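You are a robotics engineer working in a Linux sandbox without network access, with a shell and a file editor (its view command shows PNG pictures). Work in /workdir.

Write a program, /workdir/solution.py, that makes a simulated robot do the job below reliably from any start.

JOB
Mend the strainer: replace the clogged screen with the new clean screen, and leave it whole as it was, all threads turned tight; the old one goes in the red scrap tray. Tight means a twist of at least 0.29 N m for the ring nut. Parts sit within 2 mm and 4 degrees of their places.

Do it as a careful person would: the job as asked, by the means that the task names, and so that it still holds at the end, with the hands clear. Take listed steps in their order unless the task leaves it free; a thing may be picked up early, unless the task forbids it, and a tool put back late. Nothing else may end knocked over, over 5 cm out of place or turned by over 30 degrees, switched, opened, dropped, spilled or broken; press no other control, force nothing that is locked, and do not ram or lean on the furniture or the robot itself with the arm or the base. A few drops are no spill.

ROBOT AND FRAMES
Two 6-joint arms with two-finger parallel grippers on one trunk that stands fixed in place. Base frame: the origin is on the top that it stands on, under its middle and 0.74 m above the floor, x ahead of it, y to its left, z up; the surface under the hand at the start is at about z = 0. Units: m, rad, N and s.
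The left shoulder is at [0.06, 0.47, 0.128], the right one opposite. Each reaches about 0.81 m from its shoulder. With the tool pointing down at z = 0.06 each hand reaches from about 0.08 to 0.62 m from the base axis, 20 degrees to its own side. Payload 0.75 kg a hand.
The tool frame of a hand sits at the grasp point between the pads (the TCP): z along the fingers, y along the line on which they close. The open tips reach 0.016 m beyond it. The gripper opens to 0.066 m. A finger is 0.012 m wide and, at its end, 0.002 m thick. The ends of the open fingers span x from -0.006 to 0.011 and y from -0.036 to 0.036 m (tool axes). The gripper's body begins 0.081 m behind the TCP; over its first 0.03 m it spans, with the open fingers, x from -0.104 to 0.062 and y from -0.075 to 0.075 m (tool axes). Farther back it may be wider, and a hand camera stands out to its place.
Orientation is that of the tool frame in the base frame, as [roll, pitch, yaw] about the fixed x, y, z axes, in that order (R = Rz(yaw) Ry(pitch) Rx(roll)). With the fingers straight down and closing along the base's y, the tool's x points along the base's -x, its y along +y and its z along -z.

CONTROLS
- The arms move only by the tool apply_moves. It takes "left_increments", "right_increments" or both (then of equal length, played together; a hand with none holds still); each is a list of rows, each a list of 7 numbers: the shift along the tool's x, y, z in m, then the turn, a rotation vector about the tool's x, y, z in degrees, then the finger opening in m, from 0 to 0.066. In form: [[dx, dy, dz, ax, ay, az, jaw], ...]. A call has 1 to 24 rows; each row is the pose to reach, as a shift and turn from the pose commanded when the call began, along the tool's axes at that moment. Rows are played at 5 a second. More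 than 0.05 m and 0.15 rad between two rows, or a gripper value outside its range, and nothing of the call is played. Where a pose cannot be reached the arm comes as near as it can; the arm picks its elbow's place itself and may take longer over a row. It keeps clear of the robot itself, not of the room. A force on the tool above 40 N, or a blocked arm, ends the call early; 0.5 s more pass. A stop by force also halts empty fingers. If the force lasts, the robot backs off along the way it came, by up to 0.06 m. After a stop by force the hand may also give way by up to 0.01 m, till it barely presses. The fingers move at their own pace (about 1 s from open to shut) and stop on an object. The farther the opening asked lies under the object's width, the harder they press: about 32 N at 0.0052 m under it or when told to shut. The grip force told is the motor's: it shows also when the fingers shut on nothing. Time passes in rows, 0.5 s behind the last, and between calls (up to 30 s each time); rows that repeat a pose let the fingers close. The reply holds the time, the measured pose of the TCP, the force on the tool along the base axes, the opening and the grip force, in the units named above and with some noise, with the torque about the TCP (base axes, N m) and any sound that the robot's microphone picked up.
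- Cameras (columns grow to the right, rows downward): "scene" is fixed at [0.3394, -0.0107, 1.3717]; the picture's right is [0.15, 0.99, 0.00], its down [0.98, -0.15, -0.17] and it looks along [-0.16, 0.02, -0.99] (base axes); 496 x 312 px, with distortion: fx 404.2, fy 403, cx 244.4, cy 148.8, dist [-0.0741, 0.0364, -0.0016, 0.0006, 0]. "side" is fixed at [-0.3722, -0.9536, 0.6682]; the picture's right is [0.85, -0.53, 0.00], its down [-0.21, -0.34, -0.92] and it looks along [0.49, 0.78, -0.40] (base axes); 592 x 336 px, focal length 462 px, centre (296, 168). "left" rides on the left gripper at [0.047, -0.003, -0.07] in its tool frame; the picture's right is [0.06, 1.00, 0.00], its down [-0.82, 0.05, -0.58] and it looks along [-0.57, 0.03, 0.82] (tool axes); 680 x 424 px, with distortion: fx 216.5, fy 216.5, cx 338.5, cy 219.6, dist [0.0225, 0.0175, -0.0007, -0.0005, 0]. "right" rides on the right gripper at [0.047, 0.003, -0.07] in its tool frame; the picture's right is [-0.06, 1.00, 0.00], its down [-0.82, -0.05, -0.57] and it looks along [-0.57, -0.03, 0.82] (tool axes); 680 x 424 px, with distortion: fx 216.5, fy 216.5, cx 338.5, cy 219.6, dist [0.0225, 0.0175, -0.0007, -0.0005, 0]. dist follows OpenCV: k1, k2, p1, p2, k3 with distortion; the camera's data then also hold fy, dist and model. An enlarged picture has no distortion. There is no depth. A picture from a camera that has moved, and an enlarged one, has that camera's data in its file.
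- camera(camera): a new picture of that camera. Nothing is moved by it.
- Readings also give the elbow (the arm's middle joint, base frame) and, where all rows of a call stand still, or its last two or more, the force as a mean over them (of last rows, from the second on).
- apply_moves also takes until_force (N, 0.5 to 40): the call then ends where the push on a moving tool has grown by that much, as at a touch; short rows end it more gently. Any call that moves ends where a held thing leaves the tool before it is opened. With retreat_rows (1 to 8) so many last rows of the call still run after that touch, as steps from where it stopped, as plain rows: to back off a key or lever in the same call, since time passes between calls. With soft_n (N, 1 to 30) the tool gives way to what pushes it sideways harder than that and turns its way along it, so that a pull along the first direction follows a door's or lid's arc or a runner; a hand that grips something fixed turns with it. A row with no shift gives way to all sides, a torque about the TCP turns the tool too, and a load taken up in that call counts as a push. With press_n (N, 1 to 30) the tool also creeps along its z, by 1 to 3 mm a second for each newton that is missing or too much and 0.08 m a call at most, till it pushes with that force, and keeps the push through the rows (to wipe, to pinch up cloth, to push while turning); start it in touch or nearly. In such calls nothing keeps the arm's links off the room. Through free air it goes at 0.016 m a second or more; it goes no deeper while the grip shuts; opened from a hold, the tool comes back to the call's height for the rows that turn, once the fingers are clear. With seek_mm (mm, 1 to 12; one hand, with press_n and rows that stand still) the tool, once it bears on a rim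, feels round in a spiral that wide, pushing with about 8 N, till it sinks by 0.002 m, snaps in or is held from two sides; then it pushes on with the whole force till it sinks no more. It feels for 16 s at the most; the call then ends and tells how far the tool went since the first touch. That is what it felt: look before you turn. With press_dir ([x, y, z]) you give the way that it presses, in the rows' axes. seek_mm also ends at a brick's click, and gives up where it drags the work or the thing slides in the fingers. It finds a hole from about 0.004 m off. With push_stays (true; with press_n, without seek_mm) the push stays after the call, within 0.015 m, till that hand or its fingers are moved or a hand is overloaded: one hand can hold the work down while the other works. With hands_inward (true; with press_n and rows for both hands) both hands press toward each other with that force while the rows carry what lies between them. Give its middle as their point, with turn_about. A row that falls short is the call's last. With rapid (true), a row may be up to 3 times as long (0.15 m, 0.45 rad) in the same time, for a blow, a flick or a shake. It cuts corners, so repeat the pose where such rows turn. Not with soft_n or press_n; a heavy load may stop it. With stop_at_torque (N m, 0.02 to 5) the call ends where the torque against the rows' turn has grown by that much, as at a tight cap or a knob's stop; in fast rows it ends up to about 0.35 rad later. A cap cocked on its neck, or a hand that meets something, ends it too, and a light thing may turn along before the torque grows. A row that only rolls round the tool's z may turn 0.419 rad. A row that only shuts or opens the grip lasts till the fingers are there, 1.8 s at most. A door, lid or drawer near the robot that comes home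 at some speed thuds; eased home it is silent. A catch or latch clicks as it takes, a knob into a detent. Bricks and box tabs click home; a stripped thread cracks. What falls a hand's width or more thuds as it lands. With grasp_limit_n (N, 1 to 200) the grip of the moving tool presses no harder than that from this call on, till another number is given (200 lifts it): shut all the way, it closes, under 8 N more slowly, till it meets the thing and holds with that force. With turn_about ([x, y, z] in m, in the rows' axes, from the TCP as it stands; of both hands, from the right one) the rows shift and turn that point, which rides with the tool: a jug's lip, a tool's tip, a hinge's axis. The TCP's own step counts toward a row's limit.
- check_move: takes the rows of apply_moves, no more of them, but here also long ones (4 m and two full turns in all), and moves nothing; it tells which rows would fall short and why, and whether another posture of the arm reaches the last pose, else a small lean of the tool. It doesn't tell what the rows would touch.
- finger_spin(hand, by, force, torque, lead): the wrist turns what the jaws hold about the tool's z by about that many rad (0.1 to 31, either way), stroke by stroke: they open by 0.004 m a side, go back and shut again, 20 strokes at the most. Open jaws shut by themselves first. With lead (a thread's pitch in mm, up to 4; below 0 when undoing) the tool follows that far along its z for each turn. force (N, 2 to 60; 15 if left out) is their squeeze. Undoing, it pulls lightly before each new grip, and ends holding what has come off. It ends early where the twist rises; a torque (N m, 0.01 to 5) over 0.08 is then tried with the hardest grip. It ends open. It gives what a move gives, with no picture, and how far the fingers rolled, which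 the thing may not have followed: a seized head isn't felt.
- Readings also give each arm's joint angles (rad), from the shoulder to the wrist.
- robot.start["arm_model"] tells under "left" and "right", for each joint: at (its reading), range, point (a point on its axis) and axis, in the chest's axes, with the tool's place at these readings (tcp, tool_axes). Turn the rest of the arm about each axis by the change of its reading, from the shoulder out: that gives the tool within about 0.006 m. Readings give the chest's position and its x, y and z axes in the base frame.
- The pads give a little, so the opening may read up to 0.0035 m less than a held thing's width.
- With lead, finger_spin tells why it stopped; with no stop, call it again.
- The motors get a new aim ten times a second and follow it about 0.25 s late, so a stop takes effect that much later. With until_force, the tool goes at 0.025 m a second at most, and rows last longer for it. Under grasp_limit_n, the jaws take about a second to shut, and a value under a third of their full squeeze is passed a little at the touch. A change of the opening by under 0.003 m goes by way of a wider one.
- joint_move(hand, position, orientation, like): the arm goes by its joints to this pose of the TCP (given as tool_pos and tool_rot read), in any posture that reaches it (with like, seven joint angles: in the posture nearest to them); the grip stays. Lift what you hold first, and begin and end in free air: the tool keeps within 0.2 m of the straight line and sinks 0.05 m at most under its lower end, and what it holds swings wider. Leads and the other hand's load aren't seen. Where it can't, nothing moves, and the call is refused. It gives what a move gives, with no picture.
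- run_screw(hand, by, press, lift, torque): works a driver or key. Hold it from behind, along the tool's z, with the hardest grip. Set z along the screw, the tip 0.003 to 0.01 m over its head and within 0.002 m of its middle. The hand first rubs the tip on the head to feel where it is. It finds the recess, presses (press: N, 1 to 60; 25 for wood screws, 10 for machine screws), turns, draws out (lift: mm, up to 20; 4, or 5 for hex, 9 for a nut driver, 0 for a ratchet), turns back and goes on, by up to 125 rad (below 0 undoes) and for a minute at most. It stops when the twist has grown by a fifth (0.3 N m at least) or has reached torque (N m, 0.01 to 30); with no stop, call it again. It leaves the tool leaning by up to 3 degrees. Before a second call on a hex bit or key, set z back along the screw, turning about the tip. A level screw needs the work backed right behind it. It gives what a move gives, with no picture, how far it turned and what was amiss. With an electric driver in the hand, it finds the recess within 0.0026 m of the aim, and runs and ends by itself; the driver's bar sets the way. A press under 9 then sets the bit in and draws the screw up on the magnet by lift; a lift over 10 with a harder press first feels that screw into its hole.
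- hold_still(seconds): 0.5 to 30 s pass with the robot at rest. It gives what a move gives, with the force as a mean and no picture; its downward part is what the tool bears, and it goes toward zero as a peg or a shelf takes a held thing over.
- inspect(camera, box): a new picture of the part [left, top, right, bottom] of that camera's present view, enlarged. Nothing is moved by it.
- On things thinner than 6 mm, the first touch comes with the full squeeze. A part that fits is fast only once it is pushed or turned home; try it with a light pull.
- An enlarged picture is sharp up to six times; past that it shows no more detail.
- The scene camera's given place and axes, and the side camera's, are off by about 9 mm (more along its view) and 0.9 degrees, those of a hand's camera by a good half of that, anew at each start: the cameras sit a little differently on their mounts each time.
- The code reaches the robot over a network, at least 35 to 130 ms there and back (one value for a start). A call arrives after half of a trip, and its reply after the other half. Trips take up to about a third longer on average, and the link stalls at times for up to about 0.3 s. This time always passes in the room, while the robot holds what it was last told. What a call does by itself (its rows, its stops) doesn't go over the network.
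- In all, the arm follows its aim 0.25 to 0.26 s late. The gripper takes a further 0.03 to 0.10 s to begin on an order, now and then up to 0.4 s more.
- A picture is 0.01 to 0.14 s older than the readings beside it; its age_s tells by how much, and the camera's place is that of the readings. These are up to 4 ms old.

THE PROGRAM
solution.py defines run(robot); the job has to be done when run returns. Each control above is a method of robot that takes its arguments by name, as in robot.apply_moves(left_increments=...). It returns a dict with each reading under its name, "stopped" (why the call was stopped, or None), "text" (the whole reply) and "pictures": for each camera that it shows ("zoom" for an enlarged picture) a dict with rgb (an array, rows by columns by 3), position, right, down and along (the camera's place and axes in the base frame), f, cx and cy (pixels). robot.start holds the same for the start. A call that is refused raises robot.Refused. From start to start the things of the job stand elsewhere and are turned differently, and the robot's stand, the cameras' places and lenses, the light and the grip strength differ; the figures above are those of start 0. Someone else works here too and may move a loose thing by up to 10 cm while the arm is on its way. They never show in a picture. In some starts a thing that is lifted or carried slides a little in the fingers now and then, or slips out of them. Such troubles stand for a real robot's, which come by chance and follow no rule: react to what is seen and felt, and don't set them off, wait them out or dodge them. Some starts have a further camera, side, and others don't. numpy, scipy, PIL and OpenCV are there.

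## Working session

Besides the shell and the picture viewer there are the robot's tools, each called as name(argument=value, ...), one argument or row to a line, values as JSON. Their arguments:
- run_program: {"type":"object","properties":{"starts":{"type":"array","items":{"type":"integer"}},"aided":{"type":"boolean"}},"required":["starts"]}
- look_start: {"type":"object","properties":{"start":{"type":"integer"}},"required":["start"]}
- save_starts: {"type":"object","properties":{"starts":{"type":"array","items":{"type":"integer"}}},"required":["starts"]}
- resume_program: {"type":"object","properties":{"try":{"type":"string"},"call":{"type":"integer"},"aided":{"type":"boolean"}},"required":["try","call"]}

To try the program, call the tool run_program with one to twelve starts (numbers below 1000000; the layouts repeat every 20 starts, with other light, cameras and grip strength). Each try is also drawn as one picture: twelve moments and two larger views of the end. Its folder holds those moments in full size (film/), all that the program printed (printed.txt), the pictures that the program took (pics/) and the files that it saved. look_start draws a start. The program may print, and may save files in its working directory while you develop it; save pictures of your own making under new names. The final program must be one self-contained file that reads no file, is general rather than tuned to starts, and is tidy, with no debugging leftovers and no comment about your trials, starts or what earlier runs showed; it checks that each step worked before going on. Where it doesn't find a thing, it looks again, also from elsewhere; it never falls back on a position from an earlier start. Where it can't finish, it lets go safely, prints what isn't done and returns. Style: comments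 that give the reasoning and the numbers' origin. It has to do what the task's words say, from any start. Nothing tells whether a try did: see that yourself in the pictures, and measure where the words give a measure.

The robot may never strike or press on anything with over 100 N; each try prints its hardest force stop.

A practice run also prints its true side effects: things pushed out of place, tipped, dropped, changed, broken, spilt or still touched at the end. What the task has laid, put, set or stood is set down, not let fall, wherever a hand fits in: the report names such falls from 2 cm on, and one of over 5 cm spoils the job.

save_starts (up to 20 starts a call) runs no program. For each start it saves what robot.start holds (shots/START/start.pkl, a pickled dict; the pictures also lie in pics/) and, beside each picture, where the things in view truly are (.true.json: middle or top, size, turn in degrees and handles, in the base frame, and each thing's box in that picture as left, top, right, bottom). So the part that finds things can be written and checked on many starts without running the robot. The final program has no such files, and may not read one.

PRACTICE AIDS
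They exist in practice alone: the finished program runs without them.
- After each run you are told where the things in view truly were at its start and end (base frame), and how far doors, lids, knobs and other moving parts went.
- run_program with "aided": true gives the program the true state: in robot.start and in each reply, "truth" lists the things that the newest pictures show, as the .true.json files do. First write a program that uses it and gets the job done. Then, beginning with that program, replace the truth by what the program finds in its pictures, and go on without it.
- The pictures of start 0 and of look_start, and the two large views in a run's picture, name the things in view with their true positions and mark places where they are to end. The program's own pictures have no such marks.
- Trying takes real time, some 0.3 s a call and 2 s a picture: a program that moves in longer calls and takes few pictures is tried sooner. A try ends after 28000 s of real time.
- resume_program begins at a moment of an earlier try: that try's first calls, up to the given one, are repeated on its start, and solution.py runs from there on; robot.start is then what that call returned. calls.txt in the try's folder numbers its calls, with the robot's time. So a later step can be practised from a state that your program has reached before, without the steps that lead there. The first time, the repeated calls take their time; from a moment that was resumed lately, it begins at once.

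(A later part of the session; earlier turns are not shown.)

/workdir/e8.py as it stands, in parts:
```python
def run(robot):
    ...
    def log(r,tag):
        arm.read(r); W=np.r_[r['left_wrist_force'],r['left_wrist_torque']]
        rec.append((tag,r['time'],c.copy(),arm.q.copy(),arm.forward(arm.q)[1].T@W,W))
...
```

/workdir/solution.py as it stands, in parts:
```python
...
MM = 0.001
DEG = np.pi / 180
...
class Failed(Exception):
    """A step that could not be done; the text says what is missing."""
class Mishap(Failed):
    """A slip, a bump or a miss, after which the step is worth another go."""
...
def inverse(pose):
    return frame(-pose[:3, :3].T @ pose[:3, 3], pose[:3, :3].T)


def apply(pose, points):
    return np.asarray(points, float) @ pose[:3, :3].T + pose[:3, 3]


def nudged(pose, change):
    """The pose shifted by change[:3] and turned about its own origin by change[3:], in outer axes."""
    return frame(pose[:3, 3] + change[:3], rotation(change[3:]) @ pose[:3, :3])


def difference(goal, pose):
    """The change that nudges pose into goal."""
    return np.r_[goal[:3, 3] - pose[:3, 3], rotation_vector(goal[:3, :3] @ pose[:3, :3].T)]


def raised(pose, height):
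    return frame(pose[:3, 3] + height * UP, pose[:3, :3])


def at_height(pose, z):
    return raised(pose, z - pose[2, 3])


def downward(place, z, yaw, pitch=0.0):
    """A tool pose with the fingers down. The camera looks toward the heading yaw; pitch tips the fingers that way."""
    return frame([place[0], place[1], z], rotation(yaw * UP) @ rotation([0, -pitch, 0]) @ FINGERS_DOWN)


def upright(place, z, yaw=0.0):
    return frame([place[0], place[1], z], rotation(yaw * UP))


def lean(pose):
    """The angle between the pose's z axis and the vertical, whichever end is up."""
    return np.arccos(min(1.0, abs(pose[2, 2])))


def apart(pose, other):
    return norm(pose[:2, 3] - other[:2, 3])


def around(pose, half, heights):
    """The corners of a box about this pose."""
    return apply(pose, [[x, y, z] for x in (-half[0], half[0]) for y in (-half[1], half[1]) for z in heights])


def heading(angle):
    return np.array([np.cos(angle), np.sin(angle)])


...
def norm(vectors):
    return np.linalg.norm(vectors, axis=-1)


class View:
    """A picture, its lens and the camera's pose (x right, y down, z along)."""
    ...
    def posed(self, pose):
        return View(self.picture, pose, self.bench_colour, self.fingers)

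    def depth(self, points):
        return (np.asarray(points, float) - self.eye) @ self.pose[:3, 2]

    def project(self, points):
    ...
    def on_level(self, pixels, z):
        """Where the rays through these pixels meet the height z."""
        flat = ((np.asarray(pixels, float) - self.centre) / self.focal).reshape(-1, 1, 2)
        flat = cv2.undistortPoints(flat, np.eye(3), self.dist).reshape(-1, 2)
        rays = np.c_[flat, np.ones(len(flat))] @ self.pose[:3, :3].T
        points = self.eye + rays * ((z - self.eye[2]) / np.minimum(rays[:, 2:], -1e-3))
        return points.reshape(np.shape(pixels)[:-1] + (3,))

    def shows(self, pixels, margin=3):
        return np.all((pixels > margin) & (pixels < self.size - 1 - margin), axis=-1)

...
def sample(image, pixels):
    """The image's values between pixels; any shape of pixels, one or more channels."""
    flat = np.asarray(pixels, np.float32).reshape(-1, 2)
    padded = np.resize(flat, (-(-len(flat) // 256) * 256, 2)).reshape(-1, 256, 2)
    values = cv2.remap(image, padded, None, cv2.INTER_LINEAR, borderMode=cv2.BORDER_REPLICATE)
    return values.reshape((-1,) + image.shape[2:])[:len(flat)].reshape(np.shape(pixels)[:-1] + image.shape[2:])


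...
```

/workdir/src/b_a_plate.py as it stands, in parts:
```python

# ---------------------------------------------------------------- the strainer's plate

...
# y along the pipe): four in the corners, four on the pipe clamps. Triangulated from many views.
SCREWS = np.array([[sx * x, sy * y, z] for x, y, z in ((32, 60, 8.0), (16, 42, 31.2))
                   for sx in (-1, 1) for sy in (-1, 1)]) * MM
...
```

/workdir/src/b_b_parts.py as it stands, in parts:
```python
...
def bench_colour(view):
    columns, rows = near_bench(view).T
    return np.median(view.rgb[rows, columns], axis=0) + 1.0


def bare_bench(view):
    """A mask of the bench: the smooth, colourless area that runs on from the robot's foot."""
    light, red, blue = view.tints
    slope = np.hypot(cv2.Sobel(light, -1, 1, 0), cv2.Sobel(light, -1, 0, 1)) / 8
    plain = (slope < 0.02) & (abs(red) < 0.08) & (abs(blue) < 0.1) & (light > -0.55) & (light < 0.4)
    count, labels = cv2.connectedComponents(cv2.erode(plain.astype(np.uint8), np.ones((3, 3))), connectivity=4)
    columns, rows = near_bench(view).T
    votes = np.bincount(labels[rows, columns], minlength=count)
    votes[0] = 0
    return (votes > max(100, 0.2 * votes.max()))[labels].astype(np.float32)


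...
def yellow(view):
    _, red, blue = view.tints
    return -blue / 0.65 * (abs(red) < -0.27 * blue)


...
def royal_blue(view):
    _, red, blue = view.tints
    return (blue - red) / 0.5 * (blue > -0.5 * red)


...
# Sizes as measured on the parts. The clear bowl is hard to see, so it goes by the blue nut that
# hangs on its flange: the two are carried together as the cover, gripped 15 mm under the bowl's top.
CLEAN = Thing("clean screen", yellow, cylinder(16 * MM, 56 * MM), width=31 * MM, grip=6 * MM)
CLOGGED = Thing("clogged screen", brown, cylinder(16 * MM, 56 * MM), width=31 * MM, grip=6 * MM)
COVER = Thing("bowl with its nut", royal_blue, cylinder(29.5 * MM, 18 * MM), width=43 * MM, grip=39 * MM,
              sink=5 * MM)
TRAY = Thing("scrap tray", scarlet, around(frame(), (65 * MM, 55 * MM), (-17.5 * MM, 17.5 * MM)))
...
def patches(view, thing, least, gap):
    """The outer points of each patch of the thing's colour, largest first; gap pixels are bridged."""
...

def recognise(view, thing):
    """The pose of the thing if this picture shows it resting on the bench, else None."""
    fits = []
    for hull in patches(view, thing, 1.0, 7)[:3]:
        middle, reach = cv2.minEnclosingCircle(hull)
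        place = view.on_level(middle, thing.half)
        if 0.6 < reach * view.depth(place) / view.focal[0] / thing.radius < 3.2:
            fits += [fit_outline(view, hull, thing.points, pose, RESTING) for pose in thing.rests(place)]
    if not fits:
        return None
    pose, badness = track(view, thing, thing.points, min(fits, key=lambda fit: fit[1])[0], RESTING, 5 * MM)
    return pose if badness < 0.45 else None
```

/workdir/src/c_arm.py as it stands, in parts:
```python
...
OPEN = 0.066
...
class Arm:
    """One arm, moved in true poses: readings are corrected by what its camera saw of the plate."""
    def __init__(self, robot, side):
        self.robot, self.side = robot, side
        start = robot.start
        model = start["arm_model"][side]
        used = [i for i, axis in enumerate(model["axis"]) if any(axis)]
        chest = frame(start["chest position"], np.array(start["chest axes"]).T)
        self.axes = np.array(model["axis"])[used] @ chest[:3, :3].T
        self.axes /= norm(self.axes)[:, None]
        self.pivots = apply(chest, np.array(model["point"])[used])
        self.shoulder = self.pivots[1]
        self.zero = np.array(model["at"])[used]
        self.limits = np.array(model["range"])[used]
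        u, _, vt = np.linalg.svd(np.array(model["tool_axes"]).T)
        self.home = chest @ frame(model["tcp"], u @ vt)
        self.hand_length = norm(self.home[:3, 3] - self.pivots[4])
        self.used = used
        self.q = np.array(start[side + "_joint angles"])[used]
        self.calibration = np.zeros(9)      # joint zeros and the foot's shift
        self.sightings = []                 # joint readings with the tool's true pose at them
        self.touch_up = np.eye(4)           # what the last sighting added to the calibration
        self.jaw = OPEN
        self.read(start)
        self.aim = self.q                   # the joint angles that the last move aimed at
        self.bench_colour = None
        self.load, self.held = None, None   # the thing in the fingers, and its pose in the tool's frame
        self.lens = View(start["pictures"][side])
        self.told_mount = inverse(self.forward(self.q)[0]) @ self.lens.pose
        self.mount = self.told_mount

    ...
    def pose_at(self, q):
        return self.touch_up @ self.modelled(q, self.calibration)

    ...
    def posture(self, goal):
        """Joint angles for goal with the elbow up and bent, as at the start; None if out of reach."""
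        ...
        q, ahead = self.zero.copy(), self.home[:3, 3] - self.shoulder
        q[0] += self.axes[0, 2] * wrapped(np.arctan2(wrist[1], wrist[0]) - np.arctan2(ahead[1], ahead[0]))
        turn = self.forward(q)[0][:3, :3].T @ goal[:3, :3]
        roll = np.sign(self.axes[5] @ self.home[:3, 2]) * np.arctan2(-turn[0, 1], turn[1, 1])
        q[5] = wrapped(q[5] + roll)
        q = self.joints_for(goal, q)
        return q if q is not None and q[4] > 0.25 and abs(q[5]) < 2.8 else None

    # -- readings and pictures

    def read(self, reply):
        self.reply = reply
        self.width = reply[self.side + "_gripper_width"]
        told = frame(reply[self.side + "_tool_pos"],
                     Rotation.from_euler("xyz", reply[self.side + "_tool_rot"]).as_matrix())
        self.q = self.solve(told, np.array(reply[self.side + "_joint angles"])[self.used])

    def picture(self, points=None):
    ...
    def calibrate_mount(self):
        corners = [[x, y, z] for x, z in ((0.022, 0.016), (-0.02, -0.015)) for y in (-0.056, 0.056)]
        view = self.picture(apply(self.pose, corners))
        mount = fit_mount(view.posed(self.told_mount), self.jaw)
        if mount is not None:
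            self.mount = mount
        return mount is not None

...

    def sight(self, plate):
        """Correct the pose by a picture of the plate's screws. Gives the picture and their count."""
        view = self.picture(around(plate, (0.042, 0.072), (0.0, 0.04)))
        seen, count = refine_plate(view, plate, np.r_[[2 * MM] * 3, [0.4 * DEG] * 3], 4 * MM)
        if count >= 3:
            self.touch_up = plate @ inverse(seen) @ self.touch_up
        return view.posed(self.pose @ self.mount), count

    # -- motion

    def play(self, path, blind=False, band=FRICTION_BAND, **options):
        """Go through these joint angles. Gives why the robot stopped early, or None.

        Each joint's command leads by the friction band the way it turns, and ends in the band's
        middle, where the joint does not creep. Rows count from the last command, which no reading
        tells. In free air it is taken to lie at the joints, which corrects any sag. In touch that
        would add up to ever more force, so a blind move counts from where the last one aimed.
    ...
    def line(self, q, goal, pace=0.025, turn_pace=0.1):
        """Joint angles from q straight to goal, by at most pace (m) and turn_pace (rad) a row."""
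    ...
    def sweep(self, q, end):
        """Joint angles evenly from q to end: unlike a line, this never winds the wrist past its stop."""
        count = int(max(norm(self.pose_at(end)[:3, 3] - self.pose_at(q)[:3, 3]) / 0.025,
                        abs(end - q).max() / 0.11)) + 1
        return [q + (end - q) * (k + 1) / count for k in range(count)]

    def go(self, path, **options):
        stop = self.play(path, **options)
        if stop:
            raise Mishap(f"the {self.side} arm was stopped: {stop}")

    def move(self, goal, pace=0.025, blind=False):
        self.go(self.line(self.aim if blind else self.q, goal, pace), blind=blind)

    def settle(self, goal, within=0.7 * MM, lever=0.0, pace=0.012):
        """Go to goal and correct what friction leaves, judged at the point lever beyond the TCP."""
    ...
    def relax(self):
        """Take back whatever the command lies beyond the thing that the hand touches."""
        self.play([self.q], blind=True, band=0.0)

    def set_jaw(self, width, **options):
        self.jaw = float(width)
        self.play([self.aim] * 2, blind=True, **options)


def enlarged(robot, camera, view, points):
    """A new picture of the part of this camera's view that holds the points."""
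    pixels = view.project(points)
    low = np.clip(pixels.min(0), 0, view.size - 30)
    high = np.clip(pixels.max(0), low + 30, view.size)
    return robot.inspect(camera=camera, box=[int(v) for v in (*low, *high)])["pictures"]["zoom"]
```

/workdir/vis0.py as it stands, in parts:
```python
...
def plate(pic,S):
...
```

View /workdir/v/m.png

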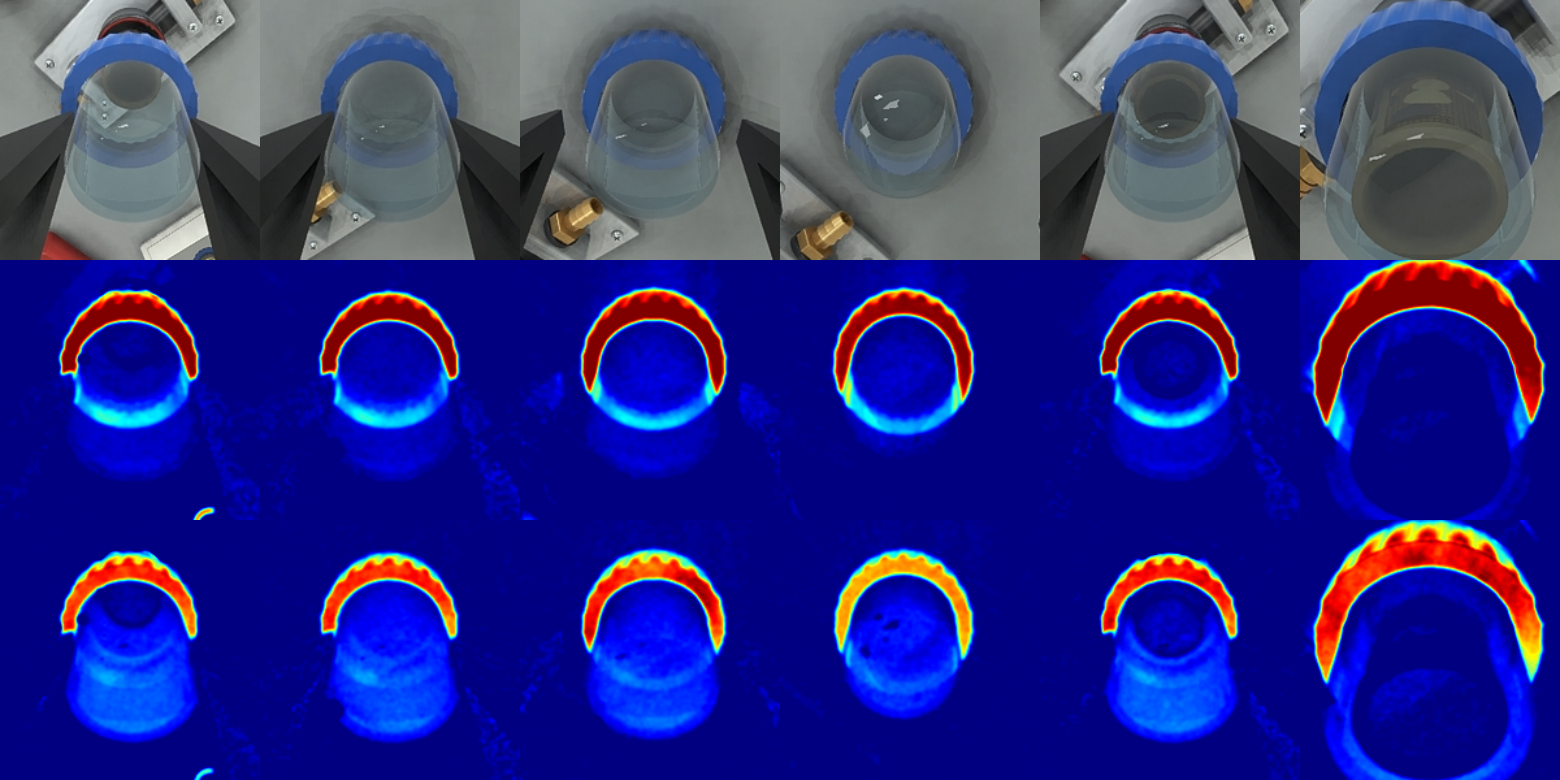

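```bash
cd /workdir && python3 - <<'E'
s=open('src/b_a_plate.py').read()
s=s.replace("((32, 60, 8.0), (16, 42, 31.2))","((32, 60, 11.3), (16, 42, 34.5))")
open('src/b_a_plate.py','w').write(s)
s=open('src/b_b_parts.py').read()
s=s.replace('''    _, red, blue = view.tints
    return (red - blue) / 0.3 * (red > 0.1 * blue) * (red < -1.1 * blue)
''','''    light, red, blue = view.tints
    return (red - blue) / 0.27 * (red > 0.1 * blue) * (red < -1.3 * blue) * (blue > -0.75) * (light < -0.05)
''')
s=s.replace('''    return (blue - red) / 0.5 * (blue > -0.5 * red)
''','''    # Seen through the bowl the nut keeps a third of its colour, so the edge goes by the colour nearby.
    return blue / np.maximum(0.45 * cv2.dilate(blue, np.ones((13, 13))), 0.115) * (red < -0.3 * blue)
''')
s=s.replace('''def recognise(view, thing):
    """The pose of the thing if this picture shows it resting on the bench, else None."""
    fits = []
    for hull in patches(view, thing, 1.0, 7)[:3]:
        middle, reach = cv2.minEnclosingCircle(hull)
        place = view.on_level(middle, thing.half)
        if 0.6 < reach * view.depth(place) / view.focal[0] / thing.radius < 3.2:
''','''def recognise(view, thing, near):
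    """The pose of the thing if this picture shows it resting on the bench near that place, else None."""
    fits = []
    for hull in patches(view, thing, 1.0, 7)[:5]:
        middle, reach = cv2.minEnclosingCircle(hull)
        place = view.on_level(middle, thing.half)
        if 0.6 < reach * view.depth(place) / view.focal[0] / thing.radius < 3.2 and norm(place[:2] - near) < 0.06:
''')
s=s.replace("grip=39 * MM,","grip=42 * MM,").replace("gripped 15 mm under","gripped 12 mm under")
open('src/b_b_parts.py','w').write(s)
s=open('src/c_arm.py').read()
s=s.replace("        self.used = used\n","        self.rest = downward([0.2, np.sign(self.shoulder[1]) * 0.3], 0.3, 0.0)\n        self.used = used\n")
s=s.replace('''    # -- readings and pictures
''','''    def lookout(self, place, z, yaw):
        """The pose over place, drawn toward the shoulder as far as the reach demands."""
        inward = (self.shoulder[:2] - place) / norm(self.shoulder[:2] - place)
        for back in np.arange(0, 0.4, 0.01):
            pose = downward(place + back * inward, z, yaw)
            if self.posture(pose) is not None:
                return pose
        raise Failed(f"the {self.side} arm cannot look at {place.round(3)}")

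    def bearing(self, place):
        """The heading from the shoulder to place."""
        return np.arctan2(*(place[:2] - self.shoulder[:2])[::-1])

    # -- readings and pictures
''')
open('src/c_arm.py','w').write(s)
E
cat > src/c_room.py <<'E'


# ---------------------------------------------------------------- free space

# Points on the outside of the hand's body (tool frame), from the robot's description.
BODY = np.array([[x, side * y, z] for x, y in ((62, 30), (40, 75), (-40, 75), (-104, 30))
                 for side in (-1, 1) for z in (-81, -125)]) * MM


def finger_points(width):
    """Points on the outer faces of the two fingers, which flare toward the body."""
    return np.array([[3 * MM, side * (width / 2 + y * MM), z * MM]
                     for y, z in ((2, 14), (11, -5), (25, -35), (40, -60)) for side in (-1, 1)])


class Room:
    """What stands on the bench. All counts as solid until a camera has seen bare bench through it."""

    STEP = 0.01
    CORNER = np.array([-0.2, -0.6, 0.0])

    def __init__(self):
        self.cells = self.CORNER + self.STEP * np.stack(np.mgrid[:90, :120, :32], -1)
        self.solid = self.cells[..., 2] < 0.275         # nothing on the bench is higher than the leaflet
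        self.posts = {}                                 # known things, as posts: x, y, radius, height
        self.field = None

    def carve(self, view):
        pixels = view.project(self.cells)
        clear = view.shows(pixels) & (view.depth(self.cells) > 0.05) & (sample(bare_bench(view), pixels) > 0.9)
        self.solid &= ~np.logical_or.accumulate(clear, axis=2)
        self.field = None

    def note(self, name, pose, posts):
        """Replace what the cameras left standing there by the thing's known shape."""
        self.posts[name] = np.array([[*apply(pose, offset)[:2], radius, height] for offset, radius, height in posts])
        for x, y, radius, _ in self.posts[name]:
            self.solid[norm(self.cells[:, :, 0, :2] - [x, y]) < radius + 0.02] = False
        self.field = None

    def note_thing(self, thing, pose):
        if thing is TRAY:
            posts = [([x, y, 0], 0.04, 0.035) for x in (-0.035, 0.035) for y in (-0.025, 0.025)]
        elif lean(pose) < 45 * DEG:
            posts = [([0, 0, 0], thing.radius, 0.058)]
        else:
            posts = [([0, 0, z], thing.radius, 2 * thing.radius) for z in (-0.02, 0, 0.02)]
        self.note(thing.name, pose, posts)

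    def clearance(self, points, without=()):
        """How far the points are from the nearest obstacle; negative inside one."""
        if self.field is None:
            inside, outside = map(ndimage.distance_transform_edt, (self.solid, ~self.solid))
            self.field = self.STEP * np.where(self.solid, 0.5 - inside, outside - 0.5)
        index = np.moveaxis((points - self.CORNER) / self.STEP, -1, 0)
        gaps = ndimage.map_coordinates(self.field, index, order=1, mode="nearest")
        for x, y, radius, height in [post for name in self.posts if name not in without for post in self.posts[name]]:
            beside, above = norm(points[..., :2] - [x, y]) - radius, points[..., 2] - height
            gaps = np.minimum(gaps, np.where((beside > 0) & (above > 0), np.hypot(beside, above),
                                             np.maximum(beside, above)))
        return gaps

    def crowding(self, poses, slim, without=(), floor=-1.0):
        """A cost for each tool pose: how far the body and the slim points (fingers, load) cut into their margins."""
        margins = np.r_[np.full(len(BODY), 0.03), np.full(len(slim), 0.018)]
        floors = np.r_[np.zeros(len(BODY)), np.full(len(slim), floor)]
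        points = np.array([apply(pose, np.vstack([BODY, slim])) for pose in poses])
        gaps = np.minimum(self.clearance(points, without), points[..., 2] - floors)
        return (np.maximum(0, 1 - gaps / margins) ** 2).sum(1)
E
cat > src/d_job.py <<'E'


# ---------------------------------------------------------------- the job

STRAINER = "strainer"
# Heights of the parts' middles over the bench, as measured on the whole strainer.
SCREEN_SEATED, NUT_TIGHT, NUT_LOOSE = 66 * MM, 46 * MM, 55 * MM
LEAD = 3 * MM                   # the thread's pitch: three turns from tight to loose
STROKE = 150 * DEG
NUT_GRIP = 9 * MM               # over the nut's middle: the fingertips end 2 mm above its lower edge
HOVER = 0.06                    # over a grip: the fingertips clear the thing's top by 2 cm
TRAY_FLOOR = 4 * MM
SPINS = np.arange(0, 360, 15) * DEG
# How far a thing may be off in a fit (m and rad): in the fingers, where it can slide and pivot
# about the closing axis, and on the strainer's head.
IN_HAND = np.r_[3 * MM, 1 * MM, 4 * MM, 1.5 * DEG, 8 * DEG, 1 * DEG]
ON_HEAD = np.r_[[3 * MM] * 3, [4 * DEG] * 3]


class Job:

    def __init__(self, robot):
        self.robot = robot
        self.arms = [Arm(robot, side) for side in ("left", "right")]
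        self.room = Room()
        self.scene = View(robot.start["pictures"]["scene"])
        self.scene.bench_colour = bench_colour(self.scene)
        self.plate = None
        self.turner = None          # the arm nearer the strainer, which works the nut
        self.places = {}            # where each loose thing was last seen

    # -- looking

    def scene_picture(self, points=None):
        if points is None:
            picture = self.robot.camera(camera="scene")["pictures"]["scene"]
        else:
            picture = enlarged(self.robot, "scene", self.scene, points)
        return View(picture, bench_colour=self.scene.bench_colour)

    def cameras(self):
        """Ways to take a picture, one after the other: first as things stand, then from new places."""
        yield self.scene_picture
        for arm in self.arms:
            yield arm.picture
        for x, y, yaw in ((0.2, 0.3, -50), (0.14, 0.12, 0), (0.14, 0.14, -150), (0.12, 0.25, 60)):
            for arm in self.arms:
                if arm.load is None:
                    side = np.sign(arm.shoulder[1])
                    self.travel(arm, arm.lookout(np.array([x, side * y]), 0.29, side * yaw * DEG))
                    yield arm.picture
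                    self.travel(arm, arm.rest)
            yield self.scene_picture

    def find(self, thing):
        """Where the thing rests on the bench."""
        for picture in self.cameras():
            for place in candidates(picture(), thing)[:3]:
                half = thing.radius + 0.04
                pose = recognise(picture(around(upright(place, 0), (half, half), (0, 0.06))), thing, place)
                if pose is not None:
                    self.remember(thing, pose)
                    return pose
        raise Failed(f"the {thing.name} is nowhere to be seen")

    def remember(self, thing, pose):
        self.places[thing] = pose
        self.room.note_thing(thing, pose)

    def forget(self, thing):
        self.places.pop(thing, None)
        self.room.posts.pop(thing.name, None)

    def note_strainer(self, height):
        self.room.note(STRAINER, self.plate, [([0, 0, 0], 0.03, height)]
                       + [([0, y, 0], 0.04, 0.036) for y in (-0.045, 0, 0.045)])

    def on_head(self, z):
        return raised(self.plate, z)

    def survey(self):
        """Find the strainer, calibrate both arms on its screws and map the bench."""
        shots = []
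        for arm in self.arms:
            shots.append((arm, arm.q, arm.lens.picture))
            arm.move(arm.rest)      # back toward the shoulder, away from whatever stands ahead
            view = arm.picture()
            arm.bench_colour = bench_colour(view)
            shots.append((arm, arm.q, view.picture))
            for yaw in (-50, 50, -100, None):
                if arm.calibrate_mount():
                    break
                if yaw is None:
                    raise Failed(f"the {arm.side} camera does not show its fingers clearly")
                arm.move(downward(arm.rest[:2, 3], arm.rest[2, 3], np.sign(arm.shoulder[1]) * yaw * DEG))
        self.find_strainer()
        for arm in sorted(self.arms, key=lambda arm: arm is not self.turner):
            shots += self.calibrate(arm)
            arm.go(arm.sweep(arm.q, arm.posture(at_height(arm.lookout(self.plate[:2, 3], 0.24, 0.0), 0.24)))
                   + arm.sweep(arm.posture(arm.lookout(self.plate[:2, 3], 0.24, 0.0)), arm.posture(arm.rest)))
        for arm, q, picture in shots:
            self.room.carve(View(picture, arm.pose_at(q) @ arm.mount, arm.bench_colour))
        self.note_strainer(0.11)
        self.find(TRAY)
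        self.find(CLEAN)

    def find_strainer(self):
        tried = []
        for picture in self.cameras():
            for place in candidates(picture(), COVER)[:3]:
                if sum(norm(place - other) < 0.04 for other in tried) > 1:
                    continue
                tried.append(place)
                arm = min(self.arms, key=lambda arm: norm(arm.shoulder[:2] - place))
                arm.go(arm.sweep(arm.q, arm.posture(arm.lookout(place - [0.02, 0], 0.29, 0.0))))
                seen = search_plate(arm.picture(around(upright(place, 0), (0.09, 0.09), (0, 0.04))), place)
                if seen is not None:
                    self.plate = upright(seen[:2, 3], 0, np.arctan2(seen[1, 0], seen[0, 0]))
                    self.turner = arm
                    return
                arm.move(arm.rest)
        raise Failed("the strainer is nowhere to be seen")

    def calibrate(self, arm):
        """Fit the arm to sightings of the plate in several postures. Gives whole pictures taken there."""
        shots, side = [], np.sign(arm.shoulder[1])
        # Shift from the plate (m), height (m) and the camera's heading from the arm's own (degrees).
        for x, y, z, yaw in ((-0.02, 0, 0.25, 70), (-0.03, 0.07, 0.21, 10), (-0.01, -0.03, 0.2, -70),
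                             (0, 0.01, 0.16, 0), (-0.02, 0.03, 0.17, 90), (0, 0, 0.17, -90), (0, 0.04, 0.18, 40)):
            if len(arm.sightings) == 4:
                break
            place = self.plate[:2, 3]
            pose = arm.lookout(place + [x, side * y], z, arm.bearing(place) + side * yaw * DEG)
            arm.go(arm.sweep(arm.q, arm.posture(pose)))
            shots.append((arm, arm.q, arm.picture().picture))
            half = 0.072 if arm.sightings else 0.095
            seen = search_plate(arm.picture(around(self.plate, (half - 0.025, half), (0, 0.04))), place)
            if seen is not None:
                if seen[:3, 0] @ self.plate[:3, 0] < 0:     # the plate looks the same turned about
                    seen = seen @ upright([0, 0], 0, np.pi)
                arm.sightings.append((arm.q, inverse(seen) @ arm.pose))
                self.plate = arm.calibrate(self.plate, plate_is_known=arm is not self.turner)
        if len(arm.sightings) < 2:
            raise Failed(f"the {arm.side} camera does not show the strainer's screws")
        return shots

    # -- planning

    def slim_points(self, arm):
        points = finger_points(arm.jaw if arm.load is None else arm.load.width)
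        return points if arm.load is None else np.vstack([points, apply(arm.held, arm.load.points[::10])])

    def travel(self, arm, goal):
        """Go to goal by the lowest way that keeps clear, if need be by way of the resting place."""
        for other in self.arms:
            if other is not arm and other.load is None and apart(other.pose, other.rest) > 0.05:
                self.travel(other, other.rest)
        ways = []
        for z in (0.0, 0.12, 0.15, 0.19, 0.24):
            for detour in ([], [arm.posture(at_height(arm.rest, max(z, 0.15)))]):
                try:
                    path = arm.line(arm.q, at_height(arm.pose, max(z, arm.pose[2, 3])))
                    over = arm.posture(at_height(goal, max(z, goal[2, 3])))
                    if over is None:
                        continue
                    for q in detour + [over]:
                        path += arm.sweep(path[-1], q)
                    path += arm.line(over, goal)
                except Failed:
                    continue
                crowding = self.room.crowding([arm.pose_at(q) for q in path], self.slim_points(arm), floor=0.0)
                ways.append((crowding.max() + z + 0.3 * len(detour), path))
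            if ways and min(cost for cost, _ in ways) < z + 0.03:
                break
        if not ways:
            raise Failed(f"the {arm.side} arm finds no way to {goal[:3, 3].round(3)}")
        arm.go(min(ways, key=lambda way: way[0])[1])

    def best_pose(self, arm, poses, without, hover=HOVER):
        """The cost and the best of these tool poses that the arm reaches, also from above."""
        costs = self.room.crowding(poses, finger_points(OPEN), without)
        # The arm gives way most easily across its own plane, and a held part pivots most easily
        # along the tool's x: with the two together, the arm yields before the part does.
        costs += [0.15 * abs(pose[:2, 0] @ heading(arm.bearing(pose[:3, 3]))) for pose in poses]
        for k in np.argsort(costs):
            if all(arm.posture(raised(poses[k], up)) is not None for up in (hover, 0)):
                return costs[k], poses[k]
        return np.inf, None

    def plan_grip(self, thing, pose, goal, arms):
        """The arm and its pose to take the thing from pose such that it can also bring it to goal."""
        without, plans = self.beside(thing, pose), []
        for pitch in np.array([0, 10, 20, 30, 40]) * DEG:
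            for arm in arms:
                grips = [downward(pose[:2, 3], pose[2, 3] + thing.grip, yaw, pitch) for yaw in SPINS]
                cost, grip = self.best_pose(arm, grips, without)
                if grip is not None:
                    held = inverse(grip) @ pose
                    cost += self.best_pose(arm, self.holds(goal, held), self.beside(thing, goal))[0]
                    plans.append((cost + (pitch / (25 * DEG)) ** 2 + 0.1 * (arm is not self.turner), arm, grip))
            if plans and min(plan[0] for plan in plans) < ((pitch + 10 * DEG) / (25 * DEG)) ** 2:
                break
        cost, arm, grip = min(plans, key=lambda plan: plan[0], default=(np.inf, None, None))
        if cost == np.inf:
            raise Failed(f"no arm can bring the {thing.name} where it belongs")
        return arm, grip

    @staticmethod
    def holds(goal, held):
        """The tool poses that put a round thing, held like this, at goal."""
        return [goal @ upright([0, 0], 0, spin) @ inverse(held) for spin in SPINS]

    def beside(self, thing, pose):
        """The obstacles that don't count for a hand that is at work on the thing there."""
        return (thing.name, STRAINER) if self.at_strainer(pose) else (thing.name,)

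    def at_strainer(self, pose):
        return apart(pose, self.plate) < 0.012

    # -- handling

    def examine(self, arm, thing, pose):
        """The thing's pose from close by, given roughly where it is; None if it is not there."""
        if self.at_strainer(pose):
            view = arm.sight(self.plate, around(pose, (thing.radius + 0.008,) * 2, (-thing.half, thing.half + 0.005)))
            seen, badness = track(view, thing, thing.points, pose, ON_HEAD, 8 * MM)
            return seen if badness < 0.5 else None
        half = max(thing.radius, thing.half) + 0.025
        view = arm.picture(around(upright(pose[:2, 3], 0), (half, half), (0, 0.06)))
        return recognise(view, thing, pose[:2, 3])

    def pick(self, thing, pose, goal, arms):
        """Take the thing, which was last seen at pose, and lift it. Gives the arm that holds it."""
        arm, grip = self.plan_grip(thing, self.lifted(thing, pose), goal, arms)
        self.travel(arm, raised(grip, HOVER))
        for height in (0.025, 0.0, 0.0):
            seen = self.examine(arm, thing, pose)
            if seen is None or apart(seen, pose) > 0.025 or abs(lean(seen) - lean(pose)) > 30 * DEG:
                arm.move(raised(grip, HOVER))
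                raise Mishap(f"the {thing.name} is not where it was")
            grip[:2, 3] += seen[:2, 3] - pose[:2, 3]
            pose = seen
            arm.settle(raised(grip, height), within=(1.5 if height else 0.8) * MM)
        arm.set_jaw(0.0)
        if abs(arm.width - thing.width) > 4 * MM:
            raise Mishap(f"the fingers did not close on the {thing.name}")
        arm.load, arm.held = thing, inverse(arm.pose) @ self.lifted(thing, pose)
        self.forget(thing)
        return arm

    def lifted(self, thing, pose):
        """The pose that the coloured part would have if it hung on the gripped part where that stands."""
        if thing is not COVER:
            return pose
        return upright(pose[:2, 3], NUT_TIGHT if self.at_strainer(pose) else thing.half - thing.sink)

    def check_hold(self, arm, view=None):
        """Measure how the load sits in the fingers."""
        thing = arm.load
        if abs(arm.width - thing.width) > 5 * MM:
            raise Mishap(f"the {thing.name} slipped out of the fingers")
        if view is None:
            view = arm.picture(self.load_box(arm))
        change, badness = track(view.posed(arm.mount), thing, apply(arm.held, thing.points), np.eye(4), IN_HAND,
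                                12 * MM)
        if badness > 0.55:
            raise Mishap(f"the {thing.name} has shifted too far in the fingers")
        arm.held = change @ arm.held

    @staticmethod
    def load_box(arm):
        thing = arm.load
        return around(arm.pose @ arm.held, (thing.radius + 0.008,) * 2, (-thing.half - 0.01, thing.half + 0.006))

    def put(self, arm, goal, heights):
        """Set the load down at goal, aligning it by sight at each of these heights above, and let go."""
        thing, precise = arm.load, self.at_strainer(goal)
        _, tool = self.best_pose(arm, self.holds(goal, arm.held), self.beside(thing, goal), heights[0])
        if tool is None:
            raise Mishap(f"the {arm.side} arm cannot put the {thing.name} down as it is held")
        goal = tool @ arm.held
        self.travel(arm, raised(tool, heights[0]))
        for height in heights:
            for look in range(4):
                arm.settle(raised(goal, height) @ inverse(arm.held), (0.6 if precise else 2) * MM, 0.035)
                self.check_hold(arm, arm.sight(self.plate, self.load_box(arm)) if precise else None)
                miss = difference(raised(goal, height), arm.pose @ arm.held)
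                if norm(miss[:2]) < (1.0 if precise else 4) * MM and norm(miss[3:5]) < 2.5 * DEG:
                    break
        tool = goal @ inverse(arm.held)
        arm.move(raised(tool, -1 * MM), pace=2 * MM)
        short = arm.pose[2, 3] - tool[2, 3]
        arm.relax()
        if short > 3 * MM:
            arm.move(raised(tool, heights[0]), pace=5 * MM)
            raise Mishap(f"the {thing.name} did not go all the way down")
        arm.load = None
        arm.set_jaw(OPEN)

    def parking_place(self, arm):
        """A bare spot near the strainer on this arm's side."""
        x, y = np.meshgrid(np.arange(-0.2, 0.21, 0.01), np.arange(-0.25, 0.26, 0.01))
        spots = self.plate[:3, 3] + np.stack([x, y, 0 * x + 0.01], -1).reshape(-1, 3)
        reach = norm(spots[:, :2] - arm.shoulder[:2])
        score = (np.minimum(self.room.clearance(spots), 0.09) - 0.1 * norm(spots - self.plate[:3, 3])
                 - 0.1 * abs(reach - 0.3) - (reach < 0.22) - (reach > 0.5))
        return spots[score.argmax(), :2]

    # -- the nut

    def stroke_range(self):
        """The headings between which the hand turns on the nut with most room around it."""
        arm = self.turner
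        yaws = arm.bearing(self.plate[:3, 3]) + np.arange(-150, 151, 15) * DEG
        poses = [downward(self.plate[:2, 3], NUT_TIGHT + NUT_GRIP, yaw) for yaw in yaws]
        costs = self.room.crowding(poses, finger_points(OPEN), (STRAINER,)) + 0.01 * abs(yaws - yaws.mean())
        low = yaws[np.convolve(costs, np.ones(round(STROKE / (15 * DEG)) + 1), "valid").argmin()]
        return low, low + STROKE

    def look_at_nut(self, z):
        """The nut's pose on the head, expected with its middle at z."""
        seen = self.examine(self.turner, COVER, self.on_head(z))
        if seen is None:
            raise Mishap("the ring nut is not on the strainer")
        return seen

    def at_nut(self, z, yaw):
        return downward(self.plate[:2, 3], z + NUT_GRIP, yaw)

    def reach_nut(self, z, yaw):
        """Come down over the bowl; the open fingers have only 3.5 mm to spare beside the nut."""
        arm = self.turner
        self.travel(arm, raised(self.at_nut(z, yaw), 0.08))
        for height in (0.08, 0.03):
            arm.settle(raised(self.at_nut(z, yaw), height), 1 * MM)
            seen = self.look_at_nut(z)
        arm.settle(raised(self.at_nut(z, yaw), 0.03))
        arm.settle(self.at_nut(z, yaw), pace=6 * MM)
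        return seen

    def grip_nut(self, z, yaw, force):
        arm = self.turner
        arm.move(self.at_nut(z, yaw))
        arm.settle(self.at_nut(z, yaw), 1 * MM)
        arm.set_jaw(0.0, grasp_limit_n=force)
        if abs(arm.width - 58 * MM) > 3 * MM:
            raise Mishap("the fingers did not close on the ring nut")

    def roll(self, angle, rise, pace=0.11, **options):
        """Turn the gripped nut about the vertical. Gives the angle turned and why it stopped, if it did."""
        arm = self.turner
        before = arm.pose
        stop = arm.play(arm.line(arm.aim, nudged(arm.aimed, np.r_[0, 0, rise, 0, 0, angle]), turn_pace=pace),
                        blind=True, **options)
        return difference(arm.pose, before)[5], stop

    def release_nut(self):
        self.turner.relax()
        self.turner.set_jaw(OPEN, grasp_limit_n=200)

    def unscrew(self, z, turns):
        arm, (low, high) = self.turner, self.stroke_range()
        self.reach_nut(z, low)
        while turns > 0:
            self.grip_nut(z, low, 200)
            rise = min(LEAD * STROKE / (2 * np.pi), NUT_LOOSE - z)
            angle, stop = self.roll(STROKE, rise)
            self.release_nut()
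            if stop:
                raise Mishap(f"undoing the ring nut was stopped: {stop}")
            z, turns = z + rise, turns - angle / (2 * np.pi)
            self.look_at_nut(z)
        arm.move(raised(arm.pose, 0.07))

    def screw_on(self):
        arm, (low, high) = self.turner, self.stroke_range()
        z = NUT_LOOSE
        self.reach_nut(z, high)
        for stroke in range(14):
            self.grip_nut(z, high, 200)
            angle, stop = self.roll(-STROKE, -2 * MM, 0.025 if z < NUT_TIGHT + 2.8 * MM else 0.11, stop_at_torque=0.2)
            print("stroke", round(z * 1000, 1), round(angle / DEG), stop, arm.reply[arm.side + "_wrist_torque"][2])
            if stop:
                break
            self.release_nut()
            z = self.look_at_nut(z)[2, 3]
        for step in range(16):
            angle, _ = self.roll(-0.012, 0)
            arm.read(self.robot.hold_still(seconds=0.6))
            print("  ", round(angle / DEG, 1), arm.reply[arm.side + "_wrist_torque"][2], end="")
            if arm.reply[arm.side + "_wrist_torque"][2] > 0.6:
                break
        self.release_nut()
        print("\nnut", self.look_at_nut(z)[2, 3])
        arm.move(raised(arm.pose, 0.08))

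    # -- the steps

    def take_cover_off(self):
        self.unscrew(NUT_TIGHT, 3.4)
        goal = upright(self.parking_place(self.turner), COVER.half - COVER.sink)
        arm = self.pick(COVER, self.on_head(NUT_LOOSE), goal, [self.turner])
        arm.move(raised(arm.pose, 0.068), pace=6 * MM)
        self.note_strainer(0.095)
        self.check_hold(arm)
        self.put(arm, goal, [0.025])
        self.remember(COVER, raised(goal, COVER.sink))
        arm.move(raised(arm.pose, HOVER))

    def scrap_clogged(self):
        goal = upright(self.places[TRAY][:2, 3], TRAY_FLOOR + CLOGGED.half)
        arm = self.pick(CLOGGED, self.on_head(SCREEN_SEATED), goal, self.arms)
        arm.move(raised(arm.pose, 0.03), pace=5 * MM)
        self.note_strainer(0.047)
        self.put(arm, goal, [0.05])
        arm.move(raised(arm.pose, HOVER))

    def seat_clean(self):
        goal = self.on_head(SCREEN_SEATED)
        arm = self.pick(CLEAN, self.find(CLEAN), goal, self.arms)
        arm.move(raised(arm.pose, 0.03), pace=8 * MM)
        self.check_hold(arm)
        self.put(arm, goal, [0.03, 0.015])
        self.note_strainer(0.095)
        arm.move(raised(arm.pose, HOVER), pace=8 * MM)
        self.examine(arm, CLEAN, goal)

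    def put_cover_on(self):
        goal = self.on_head(NUT_TIGHT)
        arm = self.pick(COVER, self.places[COVER], goal, [self.turner])
        arm.move(raised(arm.pose, 0.03), pace=8 * MM)
        self.check_hold(arm)
        self.put(arm, goal, [0.068, 0.018])
        self.note_strainer(0.11)
        arm.move(raised(arm.pose, 0.05), pace=8 * MM)


def run(robot):
    job = Job(robot)
    job.survey()
    job.take_cover_off()
    job.scrap_clogged()
    job.seat_clean()
    job.put_cover_on()
    job.screw_on()
    job.travel(job.turner, job.turner.rest)
E
python3 - <<'E'
s=open('/workdir/src/c_arm.py').read()
a=s.index("    def sight(self"); b=s.index("    # -- motion")
s=s[:a]+'''    def sight(self, plate, points):
        """Correct the pose by a picture of the plate's screws, which also shows these points."""
        view = self.picture(np.vstack([around(plate, (0.04, 0.068), (0.01, 0.035)), points]))
        seen, count = refine_plate(view, plate, np.r_[[2 * MM] * 3, [0.4 * DEG] * 3], 5 * MM)
        if count >= 3:
            self.touch_up = plate @ inverse(seen) @ self.touch_up
        return view.posed(self.pose @ self.mount)

'''+s[b:]
open('/workdir/src/c_arm.py','w').write(s)
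E
cat > dev.py <<'E'


import pickle,time,inspect as _insp
np.set_printoptions(precision=1,suppress=True,linewidth=200)
LOG=[];STATE=dict(truth={},t=0,n=0);OUT=open('trace.txt','w')
def note(*a): print('%.0f #%d'%(STATE['t'],STATE['n']),*a,file=OUT,flush=True)
class Spy:
    def __init__(s,r): s.r=r; s.start=r.start; s.Refused=r.Refused; s.see(r.start)
    def see(s,rep):
        STATE['t']=rep.get('time',STATE['t'])
        if rep.get('truth'): STATE['truth']={t['name']:t for t in rep['truth']}
        if rep.get('stopped'): note('STOP',rep['stopped'])
        extra=[l for l in rep['text'].split('\n') if 'sound' in l or 'heard' in l]
        if extra: note('SOUND',extra,[k for k in rep if not k.startswith(('left','right'))])
    def __getattr__(s,n):
        f=getattr(s.r,n)
        def g(**k):
            rep=f(**k); STATE['n']+=1; s.see(rep); return rep
        return g
TN={'clean screen':'clean screen','clogged screen':'clogged screen','bowl with its nut':'ring nut','scrap tray':'scrap tray'}
def tru(thing):
    t=STATE['truth'].get(TN[thing.name]); return '' if t is None else ('true',np.array(t['centre'])*1000,t.get('tilt'))
def store(tag,view,**k):
    ok,png=cv2.imencode('.png',view.rgb); pic={a:b for a,b in view.picture.items() if a!='rgb'}
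    e=dict(tag=tag,png=png,picture=pic,pose=view.pose,white=view.bench_colour,fingers=view.fingers,truth=STATE['truth'],n=STATE['n'],plate=STATE.get('job') and STATE['job'].plate,**k)
    with open('log.pkl','ab') as f: pickle.dump(e,f)
    STATE['k']=STATE.get('k',-1)+1; return STATE['k']
_track,_recognise,_refine,_search,_cand=track,recognise,refine_plate,search_plate,candidates
def track(view,thing,points,pose,spread,reach):
    p,b=_track(view,thing,points,pose,spread,reach)
    if _insp.stack()[1].function!='recognise':
        k=store('track',view,thing=thing.name,points=points,start=pose,spread=spread,reach=reach,result=p,badness=b)
        note('[%d] track'%k,thing.name[:7],'d',difference(p,pose)[:3]*1000,difference(p,pose)[3:]/DEG,'at',p[:3,3]*1000,'bad %.2f'%b,*tru(thing))
    else: STATE['b']=b
    return p,b
def recognise(view,thing,near):
    STATE['b']=9; p=_recognise(view,thing,near); k=store('recognise',view,thing=thing.name,near=near,result=p)
    note('[%d] recog'%k,thing.name[:7],None if p is None else (p[:3,3]*1000,round(float(lean(p)/DEG))),'bad %.2f'%STATE['b'],*tru(thing)); return p
def refine_plate(view,plate,spread,reach=3*MM):
    p,n=_refine(view,plate,spread,reach)
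    if _insp.stack()[1].function=='sight': note('   sight',n,difference(p,plate)[:3]*1000,difference(p,plate)[3:]/DEG)
    return p,n
def search_plate(view,place):
    p=_search(view,place); k=store('search',view,place=place,result=p); note('[%d] search'%k,place*1000,None if p is None else p[:3,3]*1000); return p
def candidates(view,thing):
    c=_cand(view,thing); k=store('cand',view,thing=thing.name,result=c); note('[%d] cand'%k,thing.name[:7],(np.array(c[:3])*1000).round().tolist(),*tru(thing)); return c
def _wrap(cls,name,after=None):
    f=getattr(cls,name)
    def g(self,*a,**k):
        if cls is Job: STATE['job']=self
        if after is None: note('==',name)
        r=f(self,*a,**k)
        if after: after(self,r,*a)
        return r
    setattr(cls,name,g)
def pose_s(p): return '%s yaw %.0f pitch %.0f'%(p[:3,3]*1000,np.arctan2(p[0,1],p[1,1])/-DEG,lean(p)/DEG)
for n in('survey','take_cover_off','scrap_clogged','seat_clean','put_cover_on','screw_on','unscrew','put','pick','find'):
    if hasattr(Job,n): _wrap(Job,n)
_wrap(Job,'travel',lambda j,r,arm,g:note('travel',arm.side,pose_s(g),'miss',difference(g,arm.pose)[:3]*1000))
_wrap(Job,'stroke_range',lambda j,r:note('range',np.array(r)/DEG))
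_wrap(Job,'calibrate',lambda j,r,arm:note('calib',arm.side,len(arm.sightings),arm.calibration[:6]/DEG,arm.calibration[6:]*1000,j.plate[:3,3]*1000,'mount',difference(arm.mount,arm.told_mount)[:3]*1000))
_wrap(Arm,'set_jaw',lambda a,r,w:note('jaw',a.side,pose_s(a.pose),'w %.1f'%(a.width*1000),a.reply[a.side+'_grip_force']))
_wrap(Arm,'settle',lambda a,r,g,*x:note('   settle',difference(g,a.pose)[:3]*1000))
_run=run
def run(robot):
    t=time.process_time()
    try: _run(Spy(robot))
    finally:
        j=STATE.get('job'); note('cpu',time.process_time()-t)
        if j: pickle.dump(dict(solid=np.packbits(j.room.solid),posts=j.room.posts),open('room.pkl','wb'))
E
cat > build.sh <<'E'
#!/bin/bash
cd /workdir; cat $(ls src/[a-d]_*.py | LC_ALL=C sort) "$@" > solution.py; python3 -c "import ast;ast.parse(open('solution.py').read())"
E
./build.sh dev.py
```

```text
(no output)
```

run_program(
  starts=[2],
  aided=true,
)

```text
start 2: the program crashed; ended at 112 s after 70 calls; force stops 0; side effects: none; picture: runs/012_start2/film.png
truly, at the start (base frame, m): clean screen middle [0.103, 0.044, 0.028], turned -46.0 degrees; strainer bowl middle [0.2, 0.08, 0.071], turned -90.0 degrees; ring nut middle [0.2, 0.08, 0.046], turned -90.0 degrees; clogged screen middle [0.2, 0.08, 0.066], turned -90.0 degrees; red scrap tray top [0.35, -0.21, 0.004], turned -93.0 degrees; leaflet middle [0.476, 0.137, 0.133], turned -86.0 degrees; scrap tray middle [0.35, -0.21, 0.018], turned -93.0 degrees; descaler tub middle [0.585, -0.165, 0.048], turned -99.0 degrees; spring tub middle [0.51, -0.37, 0.03], turned -106.0 degrees; sealant bottle middle [0.445, 0.44, 0.051], turned -77.0 degrees; gaskets carton middle [0.605, -0.29, 0.025], turned -93.0 degrees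; oil bottle middle [0.57, 0.395, 0.061], turned -79.0 degrees; washer tub middle [0.495, -0.46, 0.022], turned -109.0 degrees
truly, at the end (base frame, m): clean screen middle [0.103, 0.044, 0.028], turned -46.0 degrees; strainer bowl middle [0.2, 0.08, 0.071], turned -90.0 degrees; ring nut middle [0.2, 0.08, 0.047], turned 60.0 degrees; clogged screen middle [0.2, 0.08, 0.066], turned -90.0 degrees; red scrap tray top [0.35, -0.21, 0.004], turned -93.0 degrees; leaflet middle [0.476, 0.137, 0.133], turned -86.0 degrees; scrap tray middle [0.35, -0.21, 0.018], turned -93.0 degrees; spring tub middle [0.51, -0.37, 0.03], turned -106.0 degrees; washer tub middle [0.495, -0.46, 0.022], turned -109.0 degrees; sealant bottle middle [0.445, 0.44, 0.051], turned -77.0 degrees
Traceback (most recent call last):
  File "solution.py", line 1334, in run
    try: _run(Spy(robot))
         ~~~~^^^^^^^^^^^^
  File "solution.py", line 1262, in run
    job.take_cover_off()
    ~~~~~~~~~~~~~~~~~~^^
  File "solution.py", line 1319, in g
    r=f(self,*a,**k)
  File "solution.py", line 1221, in take_cover_off
    self.unscrew(NUT_TIGHT, 3.4)
    ~~~~~~~~~~~~^^^^^^^^^^^^^^^^
  File "solution.py", line 1319, in g
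    r=f(self,*a,**k)
  File "solution.py", line 1193, in unscrew
    self.look_at_nut(z)
    ~~~~~~~~~~~~~~~~^^^
  File "solution.py", line 1145, in look_at_nut
    raise Mishap("the ring nut is not on the strainer")
<run_path>.Mishap: the ring nut is not on the strainer
```

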